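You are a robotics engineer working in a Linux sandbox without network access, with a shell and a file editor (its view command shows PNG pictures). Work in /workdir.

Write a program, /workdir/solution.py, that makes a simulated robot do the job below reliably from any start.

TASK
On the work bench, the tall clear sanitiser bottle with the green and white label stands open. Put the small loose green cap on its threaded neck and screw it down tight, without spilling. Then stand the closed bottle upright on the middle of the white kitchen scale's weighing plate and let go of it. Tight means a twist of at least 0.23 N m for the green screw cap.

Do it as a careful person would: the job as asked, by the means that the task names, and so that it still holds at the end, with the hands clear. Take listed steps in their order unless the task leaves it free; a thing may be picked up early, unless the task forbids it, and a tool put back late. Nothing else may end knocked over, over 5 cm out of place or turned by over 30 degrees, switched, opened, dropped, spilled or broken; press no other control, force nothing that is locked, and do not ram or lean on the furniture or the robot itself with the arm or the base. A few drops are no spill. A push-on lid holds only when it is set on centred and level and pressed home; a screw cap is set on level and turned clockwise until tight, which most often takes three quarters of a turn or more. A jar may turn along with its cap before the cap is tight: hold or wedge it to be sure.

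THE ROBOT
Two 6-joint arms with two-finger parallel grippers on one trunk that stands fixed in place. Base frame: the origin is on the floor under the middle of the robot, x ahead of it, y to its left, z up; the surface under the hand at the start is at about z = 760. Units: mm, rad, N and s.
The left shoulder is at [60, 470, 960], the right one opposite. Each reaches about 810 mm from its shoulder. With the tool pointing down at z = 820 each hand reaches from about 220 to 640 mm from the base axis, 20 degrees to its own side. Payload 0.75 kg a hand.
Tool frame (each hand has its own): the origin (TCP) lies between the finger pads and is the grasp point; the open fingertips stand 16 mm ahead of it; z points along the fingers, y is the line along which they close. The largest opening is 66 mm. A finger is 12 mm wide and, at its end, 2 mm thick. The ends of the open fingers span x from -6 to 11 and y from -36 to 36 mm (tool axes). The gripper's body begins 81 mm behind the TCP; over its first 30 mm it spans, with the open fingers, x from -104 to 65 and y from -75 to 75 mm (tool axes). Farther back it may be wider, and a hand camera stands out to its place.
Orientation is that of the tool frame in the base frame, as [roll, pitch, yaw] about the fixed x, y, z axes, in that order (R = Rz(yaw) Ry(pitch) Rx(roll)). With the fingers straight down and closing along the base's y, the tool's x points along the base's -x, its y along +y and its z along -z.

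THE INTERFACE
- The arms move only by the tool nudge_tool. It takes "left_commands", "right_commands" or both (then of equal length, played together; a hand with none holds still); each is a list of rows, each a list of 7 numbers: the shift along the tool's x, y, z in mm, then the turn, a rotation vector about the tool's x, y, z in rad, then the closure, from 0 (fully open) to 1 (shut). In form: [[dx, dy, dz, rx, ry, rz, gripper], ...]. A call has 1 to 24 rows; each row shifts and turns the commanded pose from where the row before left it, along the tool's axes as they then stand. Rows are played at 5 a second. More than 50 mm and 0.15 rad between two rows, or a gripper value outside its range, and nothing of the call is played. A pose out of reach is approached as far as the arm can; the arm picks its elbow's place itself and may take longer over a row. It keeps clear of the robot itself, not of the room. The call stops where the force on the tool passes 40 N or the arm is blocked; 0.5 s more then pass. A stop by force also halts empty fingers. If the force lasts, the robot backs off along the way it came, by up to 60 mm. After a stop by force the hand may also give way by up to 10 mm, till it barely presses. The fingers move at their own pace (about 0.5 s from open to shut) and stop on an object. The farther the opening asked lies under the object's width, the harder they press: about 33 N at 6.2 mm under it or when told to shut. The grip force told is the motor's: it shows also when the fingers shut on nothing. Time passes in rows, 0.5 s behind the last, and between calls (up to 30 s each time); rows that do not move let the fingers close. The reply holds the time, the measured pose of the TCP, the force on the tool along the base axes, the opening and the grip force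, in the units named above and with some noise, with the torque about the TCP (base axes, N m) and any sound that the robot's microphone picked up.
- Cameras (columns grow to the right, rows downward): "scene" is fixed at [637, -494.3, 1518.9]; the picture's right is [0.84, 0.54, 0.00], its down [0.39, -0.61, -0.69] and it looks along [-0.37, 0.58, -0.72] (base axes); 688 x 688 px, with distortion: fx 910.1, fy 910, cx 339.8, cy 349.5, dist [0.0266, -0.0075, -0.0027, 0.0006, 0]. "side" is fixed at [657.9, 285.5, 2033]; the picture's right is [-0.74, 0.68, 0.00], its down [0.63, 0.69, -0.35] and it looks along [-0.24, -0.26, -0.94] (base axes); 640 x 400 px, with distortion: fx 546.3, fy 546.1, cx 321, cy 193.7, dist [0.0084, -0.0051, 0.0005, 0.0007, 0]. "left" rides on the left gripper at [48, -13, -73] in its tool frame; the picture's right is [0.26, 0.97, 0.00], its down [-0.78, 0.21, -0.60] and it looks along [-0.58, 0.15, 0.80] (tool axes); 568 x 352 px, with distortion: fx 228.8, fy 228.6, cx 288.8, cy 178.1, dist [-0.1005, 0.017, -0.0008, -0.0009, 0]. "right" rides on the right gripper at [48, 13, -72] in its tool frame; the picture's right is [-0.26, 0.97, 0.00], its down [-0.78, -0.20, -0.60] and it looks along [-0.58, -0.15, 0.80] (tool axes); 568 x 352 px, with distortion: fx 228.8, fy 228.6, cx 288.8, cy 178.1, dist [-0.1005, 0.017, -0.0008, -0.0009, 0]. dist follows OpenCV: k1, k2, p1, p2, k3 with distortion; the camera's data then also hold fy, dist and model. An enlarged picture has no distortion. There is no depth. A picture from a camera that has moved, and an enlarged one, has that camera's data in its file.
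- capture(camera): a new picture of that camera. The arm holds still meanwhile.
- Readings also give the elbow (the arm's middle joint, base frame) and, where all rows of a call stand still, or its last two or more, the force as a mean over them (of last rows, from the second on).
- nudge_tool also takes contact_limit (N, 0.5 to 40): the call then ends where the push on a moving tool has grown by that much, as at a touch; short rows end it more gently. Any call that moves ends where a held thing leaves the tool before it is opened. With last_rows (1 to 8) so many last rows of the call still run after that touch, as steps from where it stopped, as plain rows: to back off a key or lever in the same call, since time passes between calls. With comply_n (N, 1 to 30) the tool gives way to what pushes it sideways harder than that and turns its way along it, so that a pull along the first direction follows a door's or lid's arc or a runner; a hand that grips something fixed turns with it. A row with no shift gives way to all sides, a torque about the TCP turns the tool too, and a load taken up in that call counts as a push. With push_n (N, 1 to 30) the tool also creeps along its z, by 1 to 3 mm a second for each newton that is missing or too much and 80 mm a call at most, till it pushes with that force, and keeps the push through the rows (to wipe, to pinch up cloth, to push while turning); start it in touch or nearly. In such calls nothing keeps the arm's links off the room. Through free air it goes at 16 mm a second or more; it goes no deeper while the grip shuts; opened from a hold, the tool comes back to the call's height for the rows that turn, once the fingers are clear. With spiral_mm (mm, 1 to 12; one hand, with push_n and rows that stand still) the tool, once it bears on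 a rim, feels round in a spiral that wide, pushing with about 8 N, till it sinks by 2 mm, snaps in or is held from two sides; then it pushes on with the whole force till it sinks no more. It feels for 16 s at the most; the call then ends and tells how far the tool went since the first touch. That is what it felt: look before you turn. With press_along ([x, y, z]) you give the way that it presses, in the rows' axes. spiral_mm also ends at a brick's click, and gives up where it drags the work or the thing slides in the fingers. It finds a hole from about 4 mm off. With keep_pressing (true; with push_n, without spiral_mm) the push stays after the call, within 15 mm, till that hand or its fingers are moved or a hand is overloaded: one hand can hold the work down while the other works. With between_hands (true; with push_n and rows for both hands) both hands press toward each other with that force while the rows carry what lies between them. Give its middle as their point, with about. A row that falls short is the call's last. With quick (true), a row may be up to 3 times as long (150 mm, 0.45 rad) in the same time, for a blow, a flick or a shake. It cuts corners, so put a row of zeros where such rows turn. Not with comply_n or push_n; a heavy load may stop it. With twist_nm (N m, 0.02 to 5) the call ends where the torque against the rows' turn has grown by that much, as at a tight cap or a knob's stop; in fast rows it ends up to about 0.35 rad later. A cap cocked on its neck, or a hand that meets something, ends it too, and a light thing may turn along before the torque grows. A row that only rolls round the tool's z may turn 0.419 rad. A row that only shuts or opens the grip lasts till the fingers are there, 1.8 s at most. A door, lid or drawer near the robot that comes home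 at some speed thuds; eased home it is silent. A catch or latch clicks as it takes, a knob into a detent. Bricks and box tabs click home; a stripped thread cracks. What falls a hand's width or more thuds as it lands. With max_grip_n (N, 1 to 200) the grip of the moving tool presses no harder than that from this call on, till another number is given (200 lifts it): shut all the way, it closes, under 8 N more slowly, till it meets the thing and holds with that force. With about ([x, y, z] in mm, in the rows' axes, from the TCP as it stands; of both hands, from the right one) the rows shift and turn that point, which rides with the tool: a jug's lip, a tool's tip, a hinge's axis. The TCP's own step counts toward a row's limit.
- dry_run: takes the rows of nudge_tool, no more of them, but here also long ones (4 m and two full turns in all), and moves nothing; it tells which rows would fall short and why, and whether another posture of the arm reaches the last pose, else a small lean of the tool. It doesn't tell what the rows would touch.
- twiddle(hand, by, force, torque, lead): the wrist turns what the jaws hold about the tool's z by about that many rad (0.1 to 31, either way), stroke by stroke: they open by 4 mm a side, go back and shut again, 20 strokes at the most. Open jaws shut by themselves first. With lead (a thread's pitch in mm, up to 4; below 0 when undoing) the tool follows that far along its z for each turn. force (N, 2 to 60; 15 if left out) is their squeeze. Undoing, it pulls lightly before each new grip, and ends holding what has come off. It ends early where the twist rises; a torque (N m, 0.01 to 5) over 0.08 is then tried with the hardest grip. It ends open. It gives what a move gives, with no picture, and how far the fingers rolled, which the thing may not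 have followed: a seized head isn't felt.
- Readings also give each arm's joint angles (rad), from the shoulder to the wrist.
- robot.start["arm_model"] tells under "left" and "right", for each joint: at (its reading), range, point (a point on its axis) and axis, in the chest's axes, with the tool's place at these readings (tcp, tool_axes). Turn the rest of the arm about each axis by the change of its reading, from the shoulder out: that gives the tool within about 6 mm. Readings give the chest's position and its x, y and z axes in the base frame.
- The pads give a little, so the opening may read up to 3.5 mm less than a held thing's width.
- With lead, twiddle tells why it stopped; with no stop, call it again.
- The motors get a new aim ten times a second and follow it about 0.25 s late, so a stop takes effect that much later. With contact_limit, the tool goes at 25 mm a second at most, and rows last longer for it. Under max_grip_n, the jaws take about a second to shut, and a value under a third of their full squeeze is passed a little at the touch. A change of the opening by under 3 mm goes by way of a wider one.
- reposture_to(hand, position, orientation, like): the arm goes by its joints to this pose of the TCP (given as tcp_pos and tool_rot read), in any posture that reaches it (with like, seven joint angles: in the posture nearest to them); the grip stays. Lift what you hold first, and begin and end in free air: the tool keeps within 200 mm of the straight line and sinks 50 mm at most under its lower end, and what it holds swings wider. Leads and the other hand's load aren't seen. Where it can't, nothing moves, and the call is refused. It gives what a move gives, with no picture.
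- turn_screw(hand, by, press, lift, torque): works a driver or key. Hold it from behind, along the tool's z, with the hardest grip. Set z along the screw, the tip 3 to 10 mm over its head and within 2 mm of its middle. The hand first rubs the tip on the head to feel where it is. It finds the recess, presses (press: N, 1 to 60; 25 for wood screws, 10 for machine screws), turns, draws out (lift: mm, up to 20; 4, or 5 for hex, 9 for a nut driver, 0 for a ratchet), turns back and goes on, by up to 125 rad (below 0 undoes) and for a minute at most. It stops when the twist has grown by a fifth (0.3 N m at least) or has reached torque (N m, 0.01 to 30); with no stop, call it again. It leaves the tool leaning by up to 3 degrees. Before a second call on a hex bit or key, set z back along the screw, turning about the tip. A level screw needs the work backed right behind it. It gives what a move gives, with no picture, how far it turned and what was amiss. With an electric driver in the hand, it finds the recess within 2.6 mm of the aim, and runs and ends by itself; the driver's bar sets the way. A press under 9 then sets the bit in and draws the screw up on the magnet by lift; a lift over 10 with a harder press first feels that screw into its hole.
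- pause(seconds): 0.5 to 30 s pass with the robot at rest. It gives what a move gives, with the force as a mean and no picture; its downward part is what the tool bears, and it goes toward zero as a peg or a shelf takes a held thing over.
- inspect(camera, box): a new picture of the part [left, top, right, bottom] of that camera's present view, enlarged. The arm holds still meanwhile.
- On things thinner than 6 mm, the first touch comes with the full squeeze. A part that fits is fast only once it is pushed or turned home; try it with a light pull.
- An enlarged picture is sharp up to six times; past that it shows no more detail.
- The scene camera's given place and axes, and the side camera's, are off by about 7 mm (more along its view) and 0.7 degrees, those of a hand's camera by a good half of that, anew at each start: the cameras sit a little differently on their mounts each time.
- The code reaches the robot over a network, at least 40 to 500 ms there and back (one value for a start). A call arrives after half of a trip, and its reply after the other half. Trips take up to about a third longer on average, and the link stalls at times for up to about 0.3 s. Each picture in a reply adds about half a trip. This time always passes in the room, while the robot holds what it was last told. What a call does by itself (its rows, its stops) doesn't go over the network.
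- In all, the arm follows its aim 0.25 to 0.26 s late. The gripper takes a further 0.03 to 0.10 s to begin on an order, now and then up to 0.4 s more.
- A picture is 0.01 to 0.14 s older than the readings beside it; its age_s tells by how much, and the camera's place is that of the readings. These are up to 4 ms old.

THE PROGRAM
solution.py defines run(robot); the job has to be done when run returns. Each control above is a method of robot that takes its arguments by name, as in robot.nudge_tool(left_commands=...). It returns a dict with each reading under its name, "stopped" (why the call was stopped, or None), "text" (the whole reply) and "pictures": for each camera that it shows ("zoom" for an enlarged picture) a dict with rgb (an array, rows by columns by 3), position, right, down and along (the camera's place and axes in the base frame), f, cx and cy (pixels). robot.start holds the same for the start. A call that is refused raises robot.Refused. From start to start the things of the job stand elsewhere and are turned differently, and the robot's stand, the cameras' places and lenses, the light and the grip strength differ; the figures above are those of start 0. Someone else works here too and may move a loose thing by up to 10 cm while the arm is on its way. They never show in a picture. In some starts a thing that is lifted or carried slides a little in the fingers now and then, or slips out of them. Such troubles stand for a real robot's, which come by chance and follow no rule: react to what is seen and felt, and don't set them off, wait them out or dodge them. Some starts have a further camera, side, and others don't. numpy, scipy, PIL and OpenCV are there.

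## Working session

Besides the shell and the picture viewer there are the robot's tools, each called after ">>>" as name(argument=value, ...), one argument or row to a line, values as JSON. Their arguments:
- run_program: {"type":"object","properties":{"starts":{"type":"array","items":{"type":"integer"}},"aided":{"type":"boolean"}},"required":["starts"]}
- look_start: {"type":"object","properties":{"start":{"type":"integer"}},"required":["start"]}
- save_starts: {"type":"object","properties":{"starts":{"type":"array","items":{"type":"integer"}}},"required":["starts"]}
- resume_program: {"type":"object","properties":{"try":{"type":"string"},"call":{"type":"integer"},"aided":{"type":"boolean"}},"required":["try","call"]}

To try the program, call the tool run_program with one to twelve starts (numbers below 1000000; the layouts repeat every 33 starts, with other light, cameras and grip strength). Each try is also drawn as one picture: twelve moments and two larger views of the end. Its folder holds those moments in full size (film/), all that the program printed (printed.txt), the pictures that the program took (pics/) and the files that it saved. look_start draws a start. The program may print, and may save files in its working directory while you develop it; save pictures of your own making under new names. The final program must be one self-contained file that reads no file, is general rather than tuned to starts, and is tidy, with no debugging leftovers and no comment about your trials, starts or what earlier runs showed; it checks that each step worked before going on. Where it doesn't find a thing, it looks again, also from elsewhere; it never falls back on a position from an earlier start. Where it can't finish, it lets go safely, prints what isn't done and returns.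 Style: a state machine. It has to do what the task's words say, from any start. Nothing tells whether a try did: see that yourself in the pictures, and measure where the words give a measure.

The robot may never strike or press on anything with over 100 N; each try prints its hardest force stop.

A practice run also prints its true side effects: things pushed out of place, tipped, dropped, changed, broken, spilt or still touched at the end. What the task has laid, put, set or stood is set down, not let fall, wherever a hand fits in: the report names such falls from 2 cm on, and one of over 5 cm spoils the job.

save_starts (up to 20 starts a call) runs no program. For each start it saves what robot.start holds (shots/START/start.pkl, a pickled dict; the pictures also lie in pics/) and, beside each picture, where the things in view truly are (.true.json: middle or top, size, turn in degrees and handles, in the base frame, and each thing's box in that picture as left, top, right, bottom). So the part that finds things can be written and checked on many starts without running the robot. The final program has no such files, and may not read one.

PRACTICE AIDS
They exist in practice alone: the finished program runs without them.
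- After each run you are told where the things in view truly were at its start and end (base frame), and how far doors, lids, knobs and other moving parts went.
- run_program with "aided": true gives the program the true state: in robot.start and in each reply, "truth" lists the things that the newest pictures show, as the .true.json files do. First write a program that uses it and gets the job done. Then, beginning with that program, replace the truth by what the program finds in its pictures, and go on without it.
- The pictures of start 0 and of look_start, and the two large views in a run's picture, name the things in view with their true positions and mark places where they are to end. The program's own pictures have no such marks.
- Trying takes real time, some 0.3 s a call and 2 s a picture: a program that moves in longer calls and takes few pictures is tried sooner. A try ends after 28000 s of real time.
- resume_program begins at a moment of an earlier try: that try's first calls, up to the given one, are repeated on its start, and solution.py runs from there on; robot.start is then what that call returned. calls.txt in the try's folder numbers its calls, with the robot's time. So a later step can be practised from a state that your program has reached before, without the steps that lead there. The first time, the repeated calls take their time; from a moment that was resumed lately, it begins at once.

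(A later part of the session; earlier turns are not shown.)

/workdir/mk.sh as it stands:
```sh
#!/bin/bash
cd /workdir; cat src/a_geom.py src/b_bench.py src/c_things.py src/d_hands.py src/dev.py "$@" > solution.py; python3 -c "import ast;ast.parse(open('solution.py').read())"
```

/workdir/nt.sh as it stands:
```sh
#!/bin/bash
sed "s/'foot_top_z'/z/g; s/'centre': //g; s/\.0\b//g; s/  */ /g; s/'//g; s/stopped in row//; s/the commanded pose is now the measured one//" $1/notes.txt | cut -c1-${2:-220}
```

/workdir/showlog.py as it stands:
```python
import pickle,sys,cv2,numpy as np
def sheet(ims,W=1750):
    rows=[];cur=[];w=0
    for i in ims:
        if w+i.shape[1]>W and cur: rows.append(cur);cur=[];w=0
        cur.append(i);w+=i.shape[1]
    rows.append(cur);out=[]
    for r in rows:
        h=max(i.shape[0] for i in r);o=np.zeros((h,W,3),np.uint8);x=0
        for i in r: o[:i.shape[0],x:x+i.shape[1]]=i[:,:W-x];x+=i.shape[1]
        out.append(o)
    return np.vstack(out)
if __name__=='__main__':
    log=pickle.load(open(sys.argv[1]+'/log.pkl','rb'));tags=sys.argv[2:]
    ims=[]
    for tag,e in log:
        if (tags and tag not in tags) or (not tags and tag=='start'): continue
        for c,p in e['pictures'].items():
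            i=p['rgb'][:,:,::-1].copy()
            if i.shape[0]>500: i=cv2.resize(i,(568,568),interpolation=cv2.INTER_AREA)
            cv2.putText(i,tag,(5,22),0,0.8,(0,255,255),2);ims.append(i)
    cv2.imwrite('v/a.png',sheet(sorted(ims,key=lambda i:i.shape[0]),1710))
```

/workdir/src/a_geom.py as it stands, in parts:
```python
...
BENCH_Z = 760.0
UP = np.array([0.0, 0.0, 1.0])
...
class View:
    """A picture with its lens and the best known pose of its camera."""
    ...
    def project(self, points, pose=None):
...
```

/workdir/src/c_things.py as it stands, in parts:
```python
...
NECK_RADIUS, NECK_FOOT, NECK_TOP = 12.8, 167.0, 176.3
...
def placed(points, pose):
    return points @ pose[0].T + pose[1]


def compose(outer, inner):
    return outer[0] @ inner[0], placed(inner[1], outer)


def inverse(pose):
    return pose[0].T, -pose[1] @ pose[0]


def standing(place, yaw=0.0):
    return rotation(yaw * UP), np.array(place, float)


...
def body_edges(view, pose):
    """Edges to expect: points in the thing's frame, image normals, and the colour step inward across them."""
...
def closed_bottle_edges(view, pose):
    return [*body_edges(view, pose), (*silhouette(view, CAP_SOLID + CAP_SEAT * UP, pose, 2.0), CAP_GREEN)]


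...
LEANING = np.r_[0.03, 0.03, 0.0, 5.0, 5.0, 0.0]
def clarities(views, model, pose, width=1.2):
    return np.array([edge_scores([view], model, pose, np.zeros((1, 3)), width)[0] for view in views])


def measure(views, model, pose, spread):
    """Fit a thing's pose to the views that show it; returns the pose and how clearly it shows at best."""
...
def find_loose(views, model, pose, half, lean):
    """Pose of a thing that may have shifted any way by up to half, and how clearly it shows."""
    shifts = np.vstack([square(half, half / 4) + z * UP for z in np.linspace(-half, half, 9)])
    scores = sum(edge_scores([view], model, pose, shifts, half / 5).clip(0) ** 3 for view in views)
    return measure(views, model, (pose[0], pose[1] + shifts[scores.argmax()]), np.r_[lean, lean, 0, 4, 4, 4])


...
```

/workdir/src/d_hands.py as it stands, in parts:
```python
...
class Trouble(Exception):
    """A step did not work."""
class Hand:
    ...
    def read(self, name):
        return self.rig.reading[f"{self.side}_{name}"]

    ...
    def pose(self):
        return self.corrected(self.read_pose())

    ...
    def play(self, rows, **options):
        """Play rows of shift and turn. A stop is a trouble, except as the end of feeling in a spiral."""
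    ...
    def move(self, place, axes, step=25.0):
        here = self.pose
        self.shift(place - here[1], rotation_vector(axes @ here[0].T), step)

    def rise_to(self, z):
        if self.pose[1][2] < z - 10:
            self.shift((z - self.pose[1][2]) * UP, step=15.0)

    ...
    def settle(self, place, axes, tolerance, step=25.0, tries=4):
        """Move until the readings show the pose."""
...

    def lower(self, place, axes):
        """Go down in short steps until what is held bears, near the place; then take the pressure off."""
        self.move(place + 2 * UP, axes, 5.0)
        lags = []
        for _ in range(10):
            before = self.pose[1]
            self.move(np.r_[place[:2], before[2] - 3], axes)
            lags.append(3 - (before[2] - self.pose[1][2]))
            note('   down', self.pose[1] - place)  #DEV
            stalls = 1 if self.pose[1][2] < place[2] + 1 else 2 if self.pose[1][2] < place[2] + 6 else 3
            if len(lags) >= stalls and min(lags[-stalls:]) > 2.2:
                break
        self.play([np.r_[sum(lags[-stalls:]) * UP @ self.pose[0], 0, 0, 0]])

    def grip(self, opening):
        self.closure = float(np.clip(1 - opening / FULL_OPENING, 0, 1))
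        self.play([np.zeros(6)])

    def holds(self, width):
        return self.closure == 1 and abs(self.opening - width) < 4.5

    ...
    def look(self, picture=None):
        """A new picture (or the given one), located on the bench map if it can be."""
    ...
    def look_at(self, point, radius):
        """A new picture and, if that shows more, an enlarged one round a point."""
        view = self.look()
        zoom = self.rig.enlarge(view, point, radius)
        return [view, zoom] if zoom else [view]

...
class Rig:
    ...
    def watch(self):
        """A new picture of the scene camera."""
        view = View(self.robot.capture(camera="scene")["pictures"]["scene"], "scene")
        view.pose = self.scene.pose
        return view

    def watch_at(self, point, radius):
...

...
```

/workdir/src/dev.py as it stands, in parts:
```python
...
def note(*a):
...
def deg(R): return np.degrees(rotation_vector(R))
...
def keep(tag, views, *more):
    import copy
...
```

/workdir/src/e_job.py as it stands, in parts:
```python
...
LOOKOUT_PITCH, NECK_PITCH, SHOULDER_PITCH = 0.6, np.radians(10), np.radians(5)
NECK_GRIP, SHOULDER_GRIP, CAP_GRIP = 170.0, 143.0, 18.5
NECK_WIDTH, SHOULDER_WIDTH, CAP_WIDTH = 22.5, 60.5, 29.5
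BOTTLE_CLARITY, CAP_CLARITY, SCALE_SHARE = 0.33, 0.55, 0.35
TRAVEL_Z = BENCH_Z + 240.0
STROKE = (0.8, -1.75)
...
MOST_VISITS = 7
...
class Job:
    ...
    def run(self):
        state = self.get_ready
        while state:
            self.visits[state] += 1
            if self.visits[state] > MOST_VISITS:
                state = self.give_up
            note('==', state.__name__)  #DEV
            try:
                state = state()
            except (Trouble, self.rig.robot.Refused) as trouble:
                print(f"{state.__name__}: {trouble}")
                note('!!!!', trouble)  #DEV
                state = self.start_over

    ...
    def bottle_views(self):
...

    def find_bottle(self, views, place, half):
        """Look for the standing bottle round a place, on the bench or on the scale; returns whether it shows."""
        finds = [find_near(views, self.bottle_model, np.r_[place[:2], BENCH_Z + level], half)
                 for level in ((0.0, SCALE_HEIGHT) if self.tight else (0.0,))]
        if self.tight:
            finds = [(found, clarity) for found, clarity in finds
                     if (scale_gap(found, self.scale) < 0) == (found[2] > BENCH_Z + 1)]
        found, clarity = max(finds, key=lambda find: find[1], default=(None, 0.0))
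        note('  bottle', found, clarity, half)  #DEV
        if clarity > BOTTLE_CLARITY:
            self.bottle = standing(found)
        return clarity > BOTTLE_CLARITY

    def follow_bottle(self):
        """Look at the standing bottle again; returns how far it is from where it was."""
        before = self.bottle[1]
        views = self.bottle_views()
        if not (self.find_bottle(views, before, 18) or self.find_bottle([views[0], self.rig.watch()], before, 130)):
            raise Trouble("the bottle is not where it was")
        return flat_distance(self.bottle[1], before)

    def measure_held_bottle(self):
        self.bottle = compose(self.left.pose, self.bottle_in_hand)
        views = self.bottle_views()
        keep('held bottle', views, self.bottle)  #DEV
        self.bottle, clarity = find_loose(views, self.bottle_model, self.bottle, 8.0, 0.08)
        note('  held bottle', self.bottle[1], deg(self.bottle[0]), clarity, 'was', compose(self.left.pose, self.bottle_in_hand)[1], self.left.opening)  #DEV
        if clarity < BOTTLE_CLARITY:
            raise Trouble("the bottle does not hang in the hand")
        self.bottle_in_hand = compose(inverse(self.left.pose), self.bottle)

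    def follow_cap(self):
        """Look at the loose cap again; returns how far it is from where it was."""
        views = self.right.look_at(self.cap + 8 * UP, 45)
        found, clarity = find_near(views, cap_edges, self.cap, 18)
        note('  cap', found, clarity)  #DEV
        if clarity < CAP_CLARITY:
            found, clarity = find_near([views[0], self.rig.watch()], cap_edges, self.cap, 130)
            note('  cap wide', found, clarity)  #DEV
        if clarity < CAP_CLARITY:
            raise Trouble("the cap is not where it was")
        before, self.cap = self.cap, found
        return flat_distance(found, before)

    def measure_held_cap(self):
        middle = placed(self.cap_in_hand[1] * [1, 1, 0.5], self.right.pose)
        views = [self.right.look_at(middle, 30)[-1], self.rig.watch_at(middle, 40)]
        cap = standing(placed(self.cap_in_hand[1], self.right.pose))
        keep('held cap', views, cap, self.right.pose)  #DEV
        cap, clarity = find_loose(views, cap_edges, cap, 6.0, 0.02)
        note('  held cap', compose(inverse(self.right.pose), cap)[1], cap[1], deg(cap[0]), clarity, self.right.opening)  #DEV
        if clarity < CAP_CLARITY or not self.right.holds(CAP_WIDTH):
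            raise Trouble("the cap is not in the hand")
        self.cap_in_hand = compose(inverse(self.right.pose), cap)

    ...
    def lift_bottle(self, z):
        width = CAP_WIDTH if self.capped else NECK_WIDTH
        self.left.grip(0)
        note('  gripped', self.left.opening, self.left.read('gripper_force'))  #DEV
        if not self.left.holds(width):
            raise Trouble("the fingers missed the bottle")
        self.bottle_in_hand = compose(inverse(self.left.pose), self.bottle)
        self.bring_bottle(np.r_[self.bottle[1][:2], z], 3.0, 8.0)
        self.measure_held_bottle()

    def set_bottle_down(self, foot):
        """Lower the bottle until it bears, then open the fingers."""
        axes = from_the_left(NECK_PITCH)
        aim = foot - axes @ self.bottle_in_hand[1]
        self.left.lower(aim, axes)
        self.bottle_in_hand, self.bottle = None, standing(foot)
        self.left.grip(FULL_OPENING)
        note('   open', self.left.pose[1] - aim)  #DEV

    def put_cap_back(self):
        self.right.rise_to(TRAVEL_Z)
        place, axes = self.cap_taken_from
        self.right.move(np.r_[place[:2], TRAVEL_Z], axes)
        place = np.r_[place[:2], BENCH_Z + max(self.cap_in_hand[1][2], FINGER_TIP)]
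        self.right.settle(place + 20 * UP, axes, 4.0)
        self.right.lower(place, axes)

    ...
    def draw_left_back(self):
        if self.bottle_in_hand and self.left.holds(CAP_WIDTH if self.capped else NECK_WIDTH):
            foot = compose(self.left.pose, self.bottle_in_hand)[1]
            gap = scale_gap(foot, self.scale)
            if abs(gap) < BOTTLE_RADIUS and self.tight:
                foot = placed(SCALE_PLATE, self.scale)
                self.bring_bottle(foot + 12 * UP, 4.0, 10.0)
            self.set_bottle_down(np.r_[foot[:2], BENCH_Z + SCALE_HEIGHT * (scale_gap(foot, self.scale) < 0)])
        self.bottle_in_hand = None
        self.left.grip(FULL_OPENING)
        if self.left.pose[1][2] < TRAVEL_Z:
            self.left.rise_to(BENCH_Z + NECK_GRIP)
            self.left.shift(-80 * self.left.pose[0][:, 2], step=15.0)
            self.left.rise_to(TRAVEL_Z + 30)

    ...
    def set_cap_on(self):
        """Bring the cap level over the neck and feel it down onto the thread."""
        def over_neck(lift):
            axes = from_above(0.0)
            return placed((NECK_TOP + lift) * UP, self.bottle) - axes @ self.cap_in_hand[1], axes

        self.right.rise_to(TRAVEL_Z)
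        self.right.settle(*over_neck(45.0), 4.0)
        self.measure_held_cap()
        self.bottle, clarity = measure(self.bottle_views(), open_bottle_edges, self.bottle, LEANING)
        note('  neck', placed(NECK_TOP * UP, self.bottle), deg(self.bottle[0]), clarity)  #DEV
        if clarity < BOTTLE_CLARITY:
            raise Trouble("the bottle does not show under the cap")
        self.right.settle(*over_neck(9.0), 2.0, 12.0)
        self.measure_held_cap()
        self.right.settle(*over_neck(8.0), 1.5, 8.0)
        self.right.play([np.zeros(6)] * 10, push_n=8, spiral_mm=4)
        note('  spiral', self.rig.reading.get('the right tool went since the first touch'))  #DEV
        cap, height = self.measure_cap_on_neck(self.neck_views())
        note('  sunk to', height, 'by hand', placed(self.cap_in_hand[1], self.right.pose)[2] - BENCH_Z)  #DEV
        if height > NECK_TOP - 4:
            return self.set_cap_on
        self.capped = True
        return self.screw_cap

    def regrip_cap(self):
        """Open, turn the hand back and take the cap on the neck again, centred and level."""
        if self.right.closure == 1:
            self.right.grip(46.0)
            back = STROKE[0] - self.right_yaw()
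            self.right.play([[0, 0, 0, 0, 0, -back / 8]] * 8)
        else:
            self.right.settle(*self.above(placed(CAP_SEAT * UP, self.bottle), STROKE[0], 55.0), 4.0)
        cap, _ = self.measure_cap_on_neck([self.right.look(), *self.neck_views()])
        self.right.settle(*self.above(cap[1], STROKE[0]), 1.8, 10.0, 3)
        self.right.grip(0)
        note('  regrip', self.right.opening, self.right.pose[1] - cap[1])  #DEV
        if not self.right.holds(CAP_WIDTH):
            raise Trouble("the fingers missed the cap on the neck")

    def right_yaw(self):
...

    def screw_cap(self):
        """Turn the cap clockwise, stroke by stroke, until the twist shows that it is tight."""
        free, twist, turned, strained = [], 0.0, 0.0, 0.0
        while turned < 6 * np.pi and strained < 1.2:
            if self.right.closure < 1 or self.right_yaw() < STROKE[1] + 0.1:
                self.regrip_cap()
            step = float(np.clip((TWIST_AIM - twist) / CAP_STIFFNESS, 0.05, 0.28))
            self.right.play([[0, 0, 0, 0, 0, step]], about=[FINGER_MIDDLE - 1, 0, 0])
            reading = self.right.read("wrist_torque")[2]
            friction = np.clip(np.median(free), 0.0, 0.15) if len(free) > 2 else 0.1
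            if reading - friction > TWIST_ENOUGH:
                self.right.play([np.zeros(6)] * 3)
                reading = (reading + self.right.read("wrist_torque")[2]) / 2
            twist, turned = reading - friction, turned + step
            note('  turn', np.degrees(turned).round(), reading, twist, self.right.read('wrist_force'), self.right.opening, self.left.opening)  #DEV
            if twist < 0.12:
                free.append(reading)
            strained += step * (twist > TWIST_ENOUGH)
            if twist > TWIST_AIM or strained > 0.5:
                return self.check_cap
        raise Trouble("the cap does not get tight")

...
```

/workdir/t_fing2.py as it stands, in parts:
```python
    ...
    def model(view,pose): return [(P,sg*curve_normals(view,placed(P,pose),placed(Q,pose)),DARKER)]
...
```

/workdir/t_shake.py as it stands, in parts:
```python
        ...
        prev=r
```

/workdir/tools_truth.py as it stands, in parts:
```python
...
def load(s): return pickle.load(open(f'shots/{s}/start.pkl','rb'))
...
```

```bash
cd /workdir; python3 - <<'E'
p='src/d_hands.py';s=open(p).read()
a=s.index('    def lower(');b=s.index('    def grip(')
s=s[:a]+'''    def lower(self, place, axes):
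        """Go down toward a place in short steps until what is held bears; then take the pressure off."""
        top, stalls = self.pose[1][2], 0
        for count in range(14):
            before = self.pose[1][2]
            self.move(np.r_[place[:2], before - 3], axes)
            z = self.pose[1][2]
            note('   down', self.pose[1] - place)  #DEV
            stalls = stalls + 1 if before - z < 0.8 else 0
            if stalls >= (1 if z < place[2] + 1 else 2 if z < top - 2 else 4):
                break
        self.play([np.r_[3.0 * stalls * UP @ self.pose[0], 0, 0, 0]])

'''+s[b:]
open(p,'w').write(s)

p='src/e_job.py';s=open(p).read()
s=s.replace('170.0, 143.0, 18.5','170.0, 143.0, 20.5')
s=s.replace('BOTTLE_CLARITY, CAP_CLARITY, SCALE_SHARE = 0.33, 0.55, 0.35','BOTTLE_SHOWS, BOTTLE_PLAIN, CAP_SHOWS, SCALE_SHOWS = 0.24, 0.35, 0.5, 0.35')
s=s.replace('CAP_CLARITY','CAP_SHOWS').replace('SCALE_SHARE','SCALE_SHOWS')
s=s.replace('def find_bottle(self, views, place, half):','def find_bottle(self, views, place, half, needed=BOTTLE_PLAIN):')
s=s.replace('''        if clarity > BOTTLE_CLARITY:
            self.bottle = standing(found)
        return clarity > BOTTLE_CLARITY''','''        if clarity > needed:
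            self.bottle = standing(found)
        return clarity > needed''')
s=s.replace('''self.find_bottle([views[0], self.rig.watch()], before, 130)):
            raise''','''self.find_bottle([views[0], self.rig.watch()], before, 130)
                or self.find_bottle(views, before, 6, BOTTLE_SHOWS)):
            raise''')
s=s.replace('BOTTLE_CLARITY','BOTTLE_SHOWS')
a=s.index('    def measure_held_bottle(');b=s.index('    def follow_cap(')
s=s[:a]+'''    def measure_held_bottle(self):
        """See how the bottle hangs in the hand: it may lean, and it may have slid down."""
        self.bottle = expected = compose(self.left.pose, self.bottle_in_hand)
        views = self.bottle_views()
        keep('held bottle', views, self.bottle)  #DEV
        self.bottle, clarity = find_loose(views, self.bottle_model, expected, 8.0, 0.08)
        if self.bottle[1][2] > expected[1][2] - 3:
            self.bottle, clarity = measure(views, self.bottle_model, expected, LEANING)
        note('  held bottle', self.bottle[1], deg(self.bottle[0]), clarity, 'was', expected[1], self.left.opening)  #DEV
        if clarity < BOTTLE_SHOWS or not self.holds_neck():
            raise Trouble("the bottle does not hang in the hand")
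        self.bottle_in_hand = compose(inverse(self.left.pose), self.bottle)

    def holds_neck(self):
        return self.left.holds(CAP_WIDTH if self.capped else NECK_WIDTH)

'''+s[b:]
s=s.replace('''        width = CAP_WIDTH if self.capped else NECK_WIDTH
''','').replace('if not self.left.holds(width):','if not self.holds_neck():').replace('self.bottle_in_hand and self.left.holds(CAP_WIDTH if self.capped else NECK_WIDTH)','self.bottle_in_hand and self.holds_neck()')
s=s.replace('''        self.left.lower(aim, axes)
''','''        self.left.move(aim + 2 * UP, axes, 5.0)
        self.left.lower(aim, axes)
''')
s=s.replace('''        self.right.settle(place + 20 * UP, axes, 4.0)
''','''        self.right.settle(place + 12 * UP, axes, 4.0)
''')
s=s.replace('''        views = [self.right.look_at(middle, 30)[-1], self.rig.watch_at(middle, 40)]
        cap = standing(placed(self.cap_in_hand[1], self.right.pose))
        keep('held cap', views, cap, self.right.pose)  #DEV
        cap, clarity = find_loose(views, cap_edges, cap, 6.0, 0.02)
''','''        views = self.right.look_at(middle, 30)
        cap = standing(placed(self.cap_in_hand[1], self.right.pose))
        keep('held cap', views + [self.rig.watch_at(middle, 40)], cap, self.right.pose)  #DEV
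        cap, clarity = find_loose(views[-1:], cap_edges, cap, 6.0, 0.0)
''')
a=s.index('        self.right.settle(*over_neck(9.0)');b=s.index('    def regrip_cap(')
s=s[:a]+'''        self.right.settle(*over_neck(14.0), 3.0, 12.0)
        self.right.look()
        self.right.lower(*over_neck(-10.0))
        if not sunk():
            self.right.play([np.zeros(6)] * 10, push_n=6, spiral_mm=3)
            note('  spiral', self.rig.reading.get('the right tool went since the first touch'))  #DEV
            if not sunk():
                return self.set_cap_on
        self.capped = True
        return self.screw_cap

'''+s[b:]
s=s.replace('''        self.right.rise_to(TRAVEL_Z)
        self.right.settle(*over_neck(45.0), 4.0)''','''        def sunk():
            self.measure_held_cap()
            note('  sunk to', placed(self.cap_in_hand[1], self.right.pose)[2] - BENCH_Z)  #DEV
            return placed(self.cap_in_hand[1], self.right.pose)[2] < BENCH_Z + NECK_TOP - 3

        self.right.rise_to(TRAVEL_Z)
        self.right.settle(*over_neck(45.0), 4.0)''')
s=s.replace('''            if self.right.closure < 1 or self.right_yaw() < STROKE[1] + 0.1:''','''            if not turned or self.right_yaw() < STROKE[1] + 0.1:''')
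s=s.replace('''        if clarity < CAP_SHOWS:
            raise Trouble("the cap does not show on the neck")''','''        if clarity < 0.3:
            raise Trouble("the cap does not show on the neck")''')
s=s.replace('''            if self.visits[state] > MOST_VISITS:''','''            if self.visits[state] > MOST_VISITS or self.visits[self.start_over] > 1:  #DEV
                state = self.give_up  #DEV
            if self.visits[state] > MOST_VISITS:''')
open(p,'w').write(s)
E
./mk.sh src/e_job.py
```

```text
(no output)
```

>>> run_program(
  starts=[0,7],
  aided=true,
)

```text
start 0: the program ran to its end; ended at 177 s after 174 calls; force stops 0; side effects: none; picture: runs/012_start0/film.png
truly, at the start (base frame, mm): sanitiser refill bottle middle [385.0, -59.0, 848.0], turned -43.0 degrees; kitchen scale pan top [470.0, 112.0, 778.0], turned 180.0 degrees; kitchen scale middle [470.0, 130.0, 769.0], turned 180.0 degrees; kitchen scale tare button middle [415.0, 216.0, 779.0], slid to -0.0 (shut 0.0, open 2.0); pink spray button middle [570.0, -130.0, 871.0], slid to -0.0 (shut 0.0, open 5.0); clear spray cover middle [570.0, -130.0, 867.0], turned -170.0 degrees; pink spray top middle [570.0, -130.0, 813.0], turned -170.0 degrees; small pink-topped spray bottle middle [570.0, -130.0, 805.0], turned -170.0 degrees; green screw cap middle [430.0, -190.0, 768.0], turned 180.0 degrees; small orange pump middle [575.0, -215.0, 871.0], slid to -0.0 (shut 0.0, open 6.0); white spray button middle [570.0, -300.0, 871.0], slid to -0.0 (shut 0.0, open 5.0); clear spray cover middle [570.0, -300.0, 867.0], turned 165.0 degrees; orange pump top middle [570.0, -215.0, 812.0], turned 4.0 degrees; large white pump head middle [581.0, -440.0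, 992.0], slid to -0.0 (shut 0.0, open 14.0); blue spray button middle [720.0, -10.0, 871.0], slid to -0.0 (shut 0.0, open 5.0); clear spray cover middle [720.0, -10.0, 867.0], turned 180.0 degrees
truly, at the end (base frame, mm): sanitiser refill bottle middle [471.0, 118.0, 866.0], turned -46.0 degrees; kitchen scale pan top [470.0, 112.0, 778.0], turned 180.0 degrees; green screw cap middle [471.0, 118.0, 948.0], turned 134.0 degrees; kitchen scale tare button middle [415.0, 216.0, 779.0], slid to -0.0 (shut 0.0, open 2.0); kitchen scale middle [470.0, 130.0, 769.0], turned 180.0 degrees; large white pump head middle [581.0, -440.0, 992.0], slid to -0.0 (shut 0.0, open 14.0); white spray button middle [570.0, -300.0, 871.0], slid to -0.0 (shut 0.0, open 5.0); clear spray cover middle [570.0, -300.0, 867.0], turned 165.0 degrees; small orange pump middle [575.0, -215.0, 871.0], slid to -0.0 (shut 0.0, open 6.0); white spray top middle [570.0, -300.0, 813.0], turned 165.0 degrees; large white pump top middle [585.0, -445.0, 869.0], turned -146.0 degrees; orange pump top middle [570.0, -215.0, 812.0], turned 4.0 degrees; pink spray button middle [570.0, -130.0, 871.0], slid to -0.0 (shut 0.0, open 5.0); clear spray cover middle [570.0, -130.0, 867.0], turned -170.0 degrees; small white-topped spray bottle middle [570.0, -300.0, 805.0], turned 165.0 degrees; pink spray top middle [570.0, -130.0, 813.0], turned -170.0 degrees
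truly, parts that move: kitchen scale tare button slides from 0 (shut) to 2 (open) mm: -0 at the start, -0 to -0 on the way, -0 at the end; pink spray button slides from 0 (shut) to 5 (open) mm: -0 at the start, -0 to -0 on the way, -0 at the end; small orange pump slides from 0 (shut) to 6 (open) mm: -0 at the start, -0 to -0 on the way, -0 at the end; white spray button slides from 0 (shut) to 5 (open) mm: -0 at the start, -0 to -0 on the way, -0 at the end; large white pump head slides from 0 (shut) to 14 (open) mm: -0 at the start, -0 to -0 on the way, -0 at the end; blue spray button slides from 0 (shut) to 5 (open) mm: -0 at the start, -0 to -0 on the way, -0 at the end
Done: the closed bottle stands 6 mm from the middle of the weighing plate.

start 7: the program ran to its end; ended at 195 s after 207 calls; force stops 0; side effects: none; picture: runs/012_start7/film.png
truly, at the start (base frame, mm): sanitiser refill bottle middle [404.0, -118.0, 848.0], turned 92.0 degrees; kitchen scale pan top [520.0, 162.0, 778.0], turned 180.0 degrees; green screw cap middle [480.0, -140.0, 768.0], turned 180.0 degrees; large white pump head middle [631.0, -390.0, 992.0], slid to -0.0 (shut 0.0, open 14.0); kitchen scale tare button middle [465.0, 266.0, 779.0], slid to -0.0 (shut 0.0, open 2.0); kitchen scale middle [520.0, 180.0, 769.0], turned 180.0 degrees; white spray button middle [620.0, -250.0, 871.0], slid to -0.0 (shut 0.0, open 5.0); small orange pump middle [625.0, -165.0, 871.0], slid to -0.0 (shut 0.0, open 6.0); clear spray cover middle [620.0, -250.0, 867.0], turned 165.0 degrees; pink spray button middle [620.0, -80.0, 871.0], slid to -0.0 (shut 0.0, open 5.0); clear spray cover middle [620.0, -80.0, 867.0], turned -170.0 degrees; orange pump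 top middle [620.0, -165.0, 812.0], turned 4.0 degrees; white spray top middle [620.0, -250.0, 813.0], turned 165.0 degrees; pink spray top middle [620.0, -80.0, 813.0], turned -170.0 degrees; large white pump top middle [635.0, -395.0, 869.0], turned -146.0 degrees
truly, at the end (base frame, mm): sanitiser refill bottle middle [531.0, 161.0, 866.0], turned 90.0 degrees; kitchen scale pan top [520.0, 162.0, 778.0], turned 180.0 degrees; green screw cap middle [531.0, 161.0, 948.0], turned 114.0 degrees; kitchen scale tare button middle [465.0, 266.0, 779.0], slid to -0.0 (shut 0.0, open 2.0); kitchen scale middle [520.0, 180.0, 769.0], turned 180.0 degrees; blue spray button middle [770.0, 40.0, 871.0], slid to -0.0 (shut 0.0, open 5.0); clear spray cover middle [770.0, 40.0, 867.0], turned 180.0 degrees; blue spray top middle [770.0, 40.0, 813.0], turned 180.0 degrees; pink spray button middle [620.0, -80.0, 871.0], slid to -0.0 (shut 0.0, open 5.0); clear spray cover middle [620.0, -80.0, 867.0], turned -170.0 degrees; pink spray top middle [620.0, -80.0, 813.0], turned -170.0 degrees; small blue-topped spray bottle middle [770.0, 40.0, 805.0], turned 180.0 degrees; small orange pump middle [625.0, -165.0, 871.0], slid to -0.0 (shut 0.0, open 6.0); small pink-topped spray bottle middle [620.0, -80.0, 805.0], turned -170.0 degrees; orange pump top middle [620.0, -165.0, 812.0], turned 4.0 degrees; white spray button middle [620.0, -250.0, 871.0], slid to -0.0 (shut 0.0, open 5.0)
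truly, parts that move: large white pump head slides from 0 (shut) to 14 (open) mm: -0 at the start, -0 to -0 on the way, -0 at the end; kitchen scale tare button slides from 0 (shut) to 2 (open) mm: -0 at the start, -0 to -0 on the way, -0 at the end; white spray button slides from 0 (shut) to 5 (open) mm: -0 at the start, -0 to -0 on the way, -0 at the end; small orange pump slides from 0 (shut) to 6 (open) mm: -0 at the start, -0 to -0 on the way, -0 at the end; pink spray button slides from 0 (shut) to 5 (open) mm: -0 at the start, -0 to -0 on the way, -0 at the end; blue spray button slides from 0 (shut) to 5 (open) mm: -0 at the start, -0 to -0 on the way, -0 at the end
carry_bottle: the bottle does not hang in the hand
carry_bottle: the bottle does not hang in the hand
Not done: the bottle is not on the middle of the scale.
```

```bash
cd /workdir; cat > n2.sh <<'E'
#!/bin/bash
./nt.sh $1 ${2:-190} | grep -v " look \| left \[\| right \[" 
E
chmod +x n2.sh; ./n2.sh runs/012_start0 | sed -n '/pick_cap/,$p'; echo =====;  ./n2.sh runs/012_start7 | sed -n '/== set_cap/,$p' | grep -v " turn .* 0.0[0-9] \| turn .* -0" | head -64; python3 t_shake.py runs/012_start0 runs/012_start7 | grep "0 -> 1.0\|2 -> 1.0\|3 -> 1.0"
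```

```text
[42 46s] == pick_cap | T [[337, -73, 848], -44, 1, [760, 937]] [[430, -190, 768], 180, 0, [760, 776]]
[42 46s] yaw 0.9 28.54 [ 10 17 35 15 15 16 10 19 12 29 16 -12 -6 6 6 -8 -9]
[45 49s] cap [ 432.3 -189.9 760. ] 0.99
[48 52s] cap [ 432.3 -190. 760. ] 0.99
[53 56s] cap [ 432.3 -190.1 760. ] 0.99
[57 59s] cap [ 432.4 -190.3 760. ] 0.99
[64 64s] held cap [ 3.5 -0.1 20.6] [ 431.7 -189.7 781.4] [0. 0. 0.] 0.85 28.6 | T [[337, -73, 848], -44, 1, [760, 937]] [[429, -190, 789], -180, 1, [781, 797]]
[64 64s] == set_cap_on | T [[337, -73, 848], -44, 1, [760, 937]] [[429, -190, 789], -180, 1, [781, 797]]
[69 72s] held cap [ 3.7 0.1 21.5] [332.3 -67.4 985.9] [0. 0. 0.] 0.87 28.6 | T [[337, -73, 848], -44, 1, [760, 937]] [[330, -69, 992], 129, 1, [983, 1000]]
[71 72s] neck [337. -71.8 936.3] [-0.3 -0.8 0. ] 0.63 | T [[337, -73, 848], -44, 1, [760, 937]] [[330, -69, 992], 129, 1, [983, 1000]]
[74 77s] down [-0.2 -0.4 20.4]
[75 78s] down [ 0.6 0.5 17. ]
[76 79s] down [-0.4 -1.8 13.6]
[77 80s] down [ 1.4 -1.2 11.9]
[78 80s] down [ 2.5 -0.1 11.8]
[79 81s] down [ 2.2 0.3 11.1]
[83 82s] held cap [ 3.7 -0.3 21.9] [335.5 -73.6 930.8] [0. 0. 0.] 0.72 28.6 | T [[335, -74, 849], -44, 1, [760, 938]] [[333, -75, 938], 129, 1, [930, 946]]
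[83 82s] sunk to 170.83
[83 82s] == screw_cap | T [[335, -74, 849], -44, 1, [760, 938]] [[333, -75, 938], 129, 1, [930, 946]]
[88 88s] cap on neck [336.9 -72.5 928. ] [-1.5 -0.2 0. ] 0.7 [ -0.2 -0.7 168. ] | T [[336, -73, 848], -44, 1, [760, 937]] [[335, -74, 934], 129, 1, [926, 942]]
[91 93s] regrip 28.8 [ 2.2 2.7 18.7]
[92 94s] turn 16 0.03 -0.07 [5.4, 6.9, 7.1] 28.8 63
[93 95s] turn 32 0.03 -0.07 [-0.2, 0.1, 3.6] 28.8 63
[94 96s] turn 48 0.07 -0.03 [1.4, 0.4, 5.3] 28.8 63
[95 96s] turn 64 0.07 0.04 [8.9, 10.3, 10] 28.6 63
[96 97s] turn 78 0.09 0.04 [9, 9.6, 9.4] 28.6 63
[97 98s] turn 92 0.11 0.04 [6.5, 9.9, 9.7] 28.6 63
[98 99s] turn 106 0.12 0.05 [10.6, 14.5, 11] 28.6 63
[99 100s] turn 120 0.07 0 [4.7, 6.3, 7] 28.6 63
[100 101s] turn 136 0.07 0 [1.5, 3.1, 4] 28.6 63
[101 102s] turn 152 0.12 0.05 [4.7, 6.9, 4.8] 28.6 63
[106 106s] cap on neck [338. -71.3 926.2] [-1. 0.9 0. ] 0.71 [ 0.9 0.6 166.2] | T [[337, -73, 848], -44, 0, [760, 936]] [[337, -73, 932], -24, 0, [924, 940]]
[109 111s] regrip 28.5 [ 2. 2.7 21. ]
[110 112s] turn 165 0.03 -0.04 [-4.9, -6.7, 3.5] 28.5 63
[111 113s] turn 181 0.05 -0.02 [4.2, 2.7, 9] 28.5 63
[112 114s] turn 197 0.06 -0.01 [-0.6, -3.5, 4.9] 28.5 63
[113 115s] turn 213 0.05 -0.02 [11.1, 12.5, 13.8] 28.5 63
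[114 116s] turn 230 0.09 0.02 [7.4, 6.8, 10.6] 28.5 63
[115 117s] turn 245 0.08 0.01 [4.1, 4.2, 9.1] 28.5 63
[116 118s] turn 260 0.1 0.03 [6.8, 6.9, 10.6] 28.5 63
[117 118s] turn 274 0.12 0.05 [11.1, 12.7, 12.8] 28.5 63
[118 119s] turn 288 0.06 -0.01 [6.2, 7.4, 10.7] 28.5 63
[119 120s] turn 304 0.06 -0.01 [8.2, 9.2, 13.7] 28.3 62.9
[124 124s] cap on neck [338. -71.1 924.6] [-1.5 1.3 0. ] 0.71 [ 0.9 0.8 164.6] | T [[337, -73, 848], -43, 0, [760, 936]] [[337, -72, 930], -179, 0, [922, 938]]
[126 129s] regrip 28.5 [ 1.6 1.8 22.2]
[127 130s] turn 320 0.05 -0.02 [-13.4, -20.5, 0.3] 28.5 62.9
[128 130s] turn 336 0.24 0.17 [-6.8, -10.8, -0.5] 28.5 62.9
[130 133s] turn 345 0.34 0.27 [-6, -9.3, 0.4] 28.5 62.9
[132 135s] turn 349 0.4 0.33 [-5.2, -9.9, -1.9] 28.5 62.9
[134 137s] turn 351 0.43 0.36 [-1.3, -4.5, 0.7] 28.5 62.9
[134 137s] == check_cap | T [[337, -72, 848], -43, 0, [760, 936]] [[337, -72, 930], 136, 0, [922, 938]]
[142 144s] cap on neck [337.7 -71.3 922.9] [ 2.5 0.6 -0. ] 0.8 [ 0.1 0.1 162.9] | T [[336, -72, 848], -44, 0, [760, 936]] [[336, -73, 930], 137, 0, [922, 938]]
[143 147s] == reach_bottle | T [[337, -72, 848], -44, 0, [760, 936]] [[337, -72, 930], 137, 0, [922, 938]]
[148 150s] bottle [338.2 -70.6 760. ] 0.71 18
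[149 153s] == carry_bottle | T [[337, -72, 848], -43, 0, [760, 936]] [[337, -72, 930], 137, 0, [922, 938]]
[150 153s] scale again [472.7 117.8 778. ] [ 0. 0. -0.1] 0.81
[151 154s] gripped 27.8 32.7
[155 157s] held bottle [340.8 -69.5 791.1] [ 0.8 -0.6 0.2] 0.63 was [339.7 -69.6 791.1] 27.8 | T [[338, -72, 880], -43, 1, [791, 968]] [[338, -74, 961], 137, 1, [953, 970]]
[159 163s] held bottle [475.7 119.3 791.9] [ 1.6 0.7 -0.7] 0.43 was [472.8 118.1 791.9] 27.5 | T [[473, 117, 876], -45, 2, [787, 966]] [[474, 115, 958], 135, 2, [949, 966]]
[161 163s] scale again [472.3 118. 778. ] [ 0. 0. -0.3] 0.53
[163 167s] down [1.8 1. 3.2]
[164 168s] down [1.5 0.6 3.1]
[165 169s] down [1.4 0.6 3.1]
[166 170s] down [0.8 0.4 3.1]
[168 172s] open [-5.7 -2.1 1.3]
[168 172s] == check_place | T [[471, 118, 866], -46, 0, [778, 954]] [[471, 118, 948], 134, 0, [940, 956]]
[171 175s] scale again [472.8 114.9 778. ] [ 0. 0. -0.4] 0.53
[174 175s] bottle [473.2 121. 778. ] 0.48 18
[174 175s] off 6.1
=====
[64 59s] == set_cap_on | T [[339, -100, 848], 91, 0, [760, 936]] [[478, -141, 785], -180, 1, [776, 793]]
[70 67s] held cap [ 1.9 -0.4 19.6] [340.3 -96. 982.2] [0. 0. 0.] 0.87 28.3 | T [[339, -100, 848], 91, 0, [760, 936]] [[338, -95, 988], 105, 2, [979, 996]]
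[72 67s] neck [ 340.4 -101.1 936.3] [-0.3 -0.2 -0. ] 0.36 | T [[339, -100, 848], 91, 0, [760, 936]] [[338, -95, 988], 105, 2, [979, 996]]
[75 71s] down [ 0.6 -0.8 24.5]
[76 72s] down [ 1.4 -0.1 22.9]
[77 73s] down [ 1. 0.2 20.2]
[78 74s] down [ 0.6 0.1 16.8]
[79 74s] down [-0.2 -0. 13.8]
[80 75s] down [-0.4 0.7 12.5]
[81 76s] down [-0.2 0.9 12.4]
[82 77s] down [ 0.3 1.2 12.5]
[86 78s] held cap [ 2.3 -0.7 20.1] [ 340.2 -100.8 937.8] [0. 0. 0.] 0.73 28.3 | T [[339, -100, 848], 91, 0, [760, 936]] [[337, -100, 944], 105, 2, [935, 953]]
[86 78s] sunk to 177.84
[87 82s] STOP nudge_tool  10 (right hand): it sank and bears again, or is held from two sides; 
[87 82s] spiral [1.6, -0.2, -10.2]
[90 82s] held cap [ 2.3 -0.2 19.6] [ 341.6 -101. 927.5] [0. 0. 0.] 0.7 28.3 | T [[338, -100, 848], 91, 0, [760, 936]] [[339, -100, 934], 105, 0, [926, 942]]
[90 82s] sunk to 167.49
[90 82s] == screw_cap | T [[338, -100, 848], 91, 0, [760, 936]] [[339, -100, 934], 105, 0, [926, 942]]
[95 86s] cap on neck [ 340.4 -100.8 927.4] [ 0.8 0.6 -0. ] 0.78 [ -0. 0.4 167.4] | T [[338, -100, 848], 91, 0, [760, 936]] [[339, -100, 934], 105, 0, [926, 942]]
[97 89s] regrip 29 [ 0.7 1.2 19.4]
[112 101s] cap on neck [341.3 -99.9 925.9] [ 0.1 0. -0. ] 0.77 [ 0.9 1.3 165.9] | T [[340, -100, 848], 91, 0, [760, 936]] [[339, -99, 932], -45, 0, [924, 940]]
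[115 105s] regrip 29.1 [ 1.7 1.7 22.1]
[130 117s] cap on neck [341.4 -99.8 924.1] [ 0.3 -0. -0. ] 0.76 [ 1. 1.4 164.1] | T [[340, -100, 848], 91, 1, [760, 937]] [[340, -99, 930], 165, 1, [922, 939]]
[134 122s] regrip 29.1 [ 2.1 2.2 21.1]
[137 124s] turn 347 0.31 0.26 [2.8, 1.6, 4] 29.1 63.8
[139 126s] turn 352 0.46 0.41 [-2.9, -4.1, 1.4] 29.1 63.8
[139 126s] == check_cap | T [[341, -99, 848], 91, 1, [760, 937]] [[341, -98, 930], 114, 1, [922, 939]]
[147 132s] cap on neck [341.2 -99.1 924.3] [-1.5 0.3 0. ] 0.73 [ -0.2 1.7 164.3] | T [[340, -100, 848], 91, 1, [760, 937]] [[339, -99, 930], 114, 1, [922, 938]]
[148 134s] == reach_bottle | T [[340, -101, 848], 91, 0, [760, 936]] [[340, -101, 930], 114, 0, [922, 938]]
[153 138s] bottle [ 341.4 -102.3 760. ] 0.41 18
[157 142s] == carry_bottle | T [[340, -101, 848], 91, 0, [760, 936]] [[340, -101, 930], 114, 0, [922, 938]]
[158 142s] scale again [525.5 159.4 778. ] [ 0. 0. -0.2] 0.79
[159 143s] gripped 28.1 31.7
[163 146s] held bottle [ 341.7 -108.9 792.7] [-1.5 -0.5 0.4] 0.4 was [ 339.9 -102.5 792.7] 27.7 | T [[340, -103, 882], 92, 2, [792, 971]] [[339, -101, 963], 115, 2, [955, 972]]
[167 152s] held bottle [525.2 159. 791.6] [-2.7 0.6 -0.3] 0.09 was [526.4 158.8 791.6] 27.7 | T [[526, 165, 876], 91, 2, [787, 966]] [[524, 168, 958], 115, 2, [950, 967]]
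[167 152s] !!!! the bottle does not hang in the hand
[167 152s] == start_over | T [[526, 165, 876], 91, 2, [787, 966]] [[524, 168, 958], 115, 2, [950, 967]]
[170 156s] down [ 0.7 -0.6 0.9]
[172 158s] open [1.3 0.1 0.6]
[175 162s] == survey | T [[527, 161, 866], 92, 0, [778, 954]] [[527, 161, 948], 115, 0, [940, 956]]
[180 166s] scale [525.6 159.3 778. ] [ 0. 0. -0.3] 0.42 1.32
[180 166s] bottle [531.2 160.1 778. ] 0.47 210
[180 166s] == reach_bottle | T [[527, 161, 866], 92, 0, [778, 954]] [[527, 161, 948], 115, 0, [940, 956]]
[184 172s] bottle [531.2 160.2 778. ] 0.51 18
[187 175s] bottle [531. 159.9 778. ] 0.35 18
[190 178s] bottle [531. 159.6 778. ] 0.27 18
[191 178s] bottle [530.9 159. 778. ] 0.23 130
[191 178s] bottle [531. 159.6 778. ] 0.27 6
[191 178s] == carry_bottle | T [[527, 161, 866], 92, 0, [778, 954]] [[527, 161, 948], 115, 0, [940, 956]]
[192 178s] scale again [525.8 159.3 778. ] [ 0. 0. -0.2] 0.55
[193 181s] gripped 26.9 31.4
[197 183s] held bottle [531.8 163.8 792.6] [ 1.5 -0.4 -0.5] 0.2 was [530.7 159.6 792.6] 26.8 | T [[528, 161, 881], 90, 1, [793, 969]] [[527, 161, 963], 114, 1, [955, 971]]
[197 183s] !!!! the bottle does not hang in the hand
[197 183s] == give_up | T [[528, 161, 881], 90, 1, [793, 969]] [[527, 161, 963], 114, 1, [955, 971]]
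[200 188s] down [-1.4 -0.2 2.3]
[201 188s] down [ 0.2 -0.2 0.8]
[202 189s] down [ 1.4 -0.6 0.9]
[204 191s] open [ 2.3 -0.3 0.9]
17 left 0.0 -> 1.0 z 933.3 [ 0.9 -1.6  1.4] [-0.5  0.6  0.2] 22.7 [ 2  2  0 -7  5 -1 13]
40 left 0.0 -> 1.0 z 905.3 [-0.3  0.  -1.1] [0.  0.  0.1] 63.0 [ 0  1  0  0  0  2 -1]
60 right 0.0 -> 1.0 z 779.5 [0.1 0.6 0.4] [ 0.1 -0.1 -0.1] 28.6 [ 1 -2  0 -2  0  2  4]
91 right 0.3 -> 1.0 z 945.1 [-0.2  0.3 -1.3] [ 0.   0.2 -0.2] 28.8 [0 3 0 0 5 0 2]
109 right 0.3 -> 1.0 z 944.7 [ 0.4 -0.2 -0.3] [0. 0. 0.] 28.5 [-2  0  0  0  0  0 -2]
126 right 0.3 -> 1.0 z 943.6 [0.1 0.6 0.5] [-0.2  0.2  0.4] 28.5 [ 0  5  0 -8  0  9 -5]
151 left 0.0 -> 1.0 z 934.0 [-1.  -0.6  1.3] [-0.6 -0.1 -0.2] 27.8 [ 2  0  0  2  4 11 -4]
21 left 0.0 -> 1.0 z 923.5 [-0.4  0.2  2.9] [ 0.1  0.1 -0.3] 23.4 [ -1  -6   0   2 -16   0  13]
45 left 0.0 -> 1.0 z 893.3 [-0.4 -0.1  0.2] [-0.  -0.3 -0. ] 64.0 [ 2  0  0  2  1  0 -5]
60 right 0.0 -> 1.0 z 779.4 [-0.5  0.4 -0.8] [-0.1  0.  -0.1] 28.5 [ 2  2  0  2  0 -3  4]
97 right 0.3 -> 1.0 z 943.6 [ 0.  -0.3 -0.3] [-0.   0.4 -0.1] 29.0 [-1  2  0 -2  4  3  0]
115 right 0.3 -> 1.0 z 944.7 [0.3 0.  0.1] [0.2 0.2 0.1] 29.1 [ 0  1  0 -2  2  0 -2]
134 right 0.3 -> 1.0 z 941.7 [1.  0.4 0.3] [ 0.  -0.  -0.2] 29.1 [ 0  1  0 -3 -2  0  4]
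159 left 0.0 -> 1.0 z 923.8 [-0.6  0.5  0. ] [-0.2  0.4 -0.1] 28.1 [-2  0  0  2  0  5  5]
193 left 0.0 -> 1.0 z 945.7 [ 1.8 -1.5 -0.9] [-0.3  0.3 -0. ] 26.9 [  1   7   0 -11   2   0   7]
```

```bash
cd /workdir; export OMP_NUM_THREADS=1; cat > lib.py <<'E'
exec(''.join(open(f'/workdir/src/{n}.py').read() for n in ('a_geom','b_bench','c_things','d_hands')))
import pickle,sys
np.set_printoptions(precision=2,suppress=True,linewidth=200)
def note(*a): pass
def kept(run,tag):
    for t,k,vs,more,tb,tc in pickle.load(open(f'/workdir/runs/{run}/keep.pkl','rb')):
        if t==tag:
            views=[]
            for d in vs:
                v=View.__new__(View);v.__dict__=d;views.append(v)
            yield k,views,more,tb,tc
def draw(v,model,pose,size=568):
    im=v.rgb[:,:,::-1].copy();f=size/im.shape[1];im=cv2.resize(im,None,fx=f,fy=f,interpolation=cv2.INTER_AREA)
    for pts,_,_ in model(v,pose):
        for p in v.project(placed(pts,pose)):
            if np.isfinite(p).all() and abs(p).max()<5000: cv2.circle(im,tuple(int(x) for x in np.round((p+.5)*f-.5)),1,(255,0,255),-1)
    return im
E
cat > t_closed.py <<'E'
exec(open('lib.py').read())
from showlog import sheet
def bands(view,pose): return body_edges(view,pose)[1:]
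def capo(view,pose): return closed_bottle_edges(view,pose)[-1:]
def both(view,pose): return closed_bottle_edges(view,pose)[1:]
def sil(view,pose): return closed_bottle_edges(view,pose)[:1]
def sild(view,pose): return [(*sil(view,pose)[0][:2],np.array([-1/0.3,0,0]))]
ims=[]
for run in ('012_start0','012_start7'):
    for k,views,(exp,),tb,tc in kept(run,'held bottle'):
        if tc['centre'][2]<900: continue
        p,c=measure(views,both,exp,LEANING)
        print(run,k,p[1],tb['centre'],*[clarities(views,m,p) for m in (bands,capo,sil,sild,both)])
        if exp[1][1]>50: ims+=[draw(v,closed_bottle_edges,p) for v in views]
cv2.imwrite('v/a.png',sheet(sorted(ims,key=lambda i:i.shape[0]),1710))
E
python3 t_closed.py
```

```text
012_start0 155 [340.48 -69.74 791.05] [338.0, -72.0, 880.0] [0.08 0.53] [0.13 0.49] [-0.    0.84] [0.15 0.  ] [0.1  0.52]
012_start0 159 [475.85 119.37 791.88] [473.0, 117.0, 876.0] [0.   0.67] [0.12 0.7 ] [-0.14 -0.05] [-0.07  0.38] [0.04 0.68]
012_start7 163 [ 342.48 -106.81  792.69] [340.0, -103.0, 882.0] [0.04 0.28] [0.37 0.24] [-0.    0.63] [0.06 0.17] [0.15 0.27]
012_start7 167 [518.24 145.25 791.59] [526.0, 165.0, 876.0] [0. 0.] [0.45 0.58] [-0.02  0.08] [0.21 0.15] [0.19 0.18]
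012_start7 197 [534.27 161.95 792.59] [528.0, 161.0, 881.0] [0.06 0.23] [0.42 0.59] [-0.15 -0.04] [0.22 0.2 ] [0.18 0.33]
```

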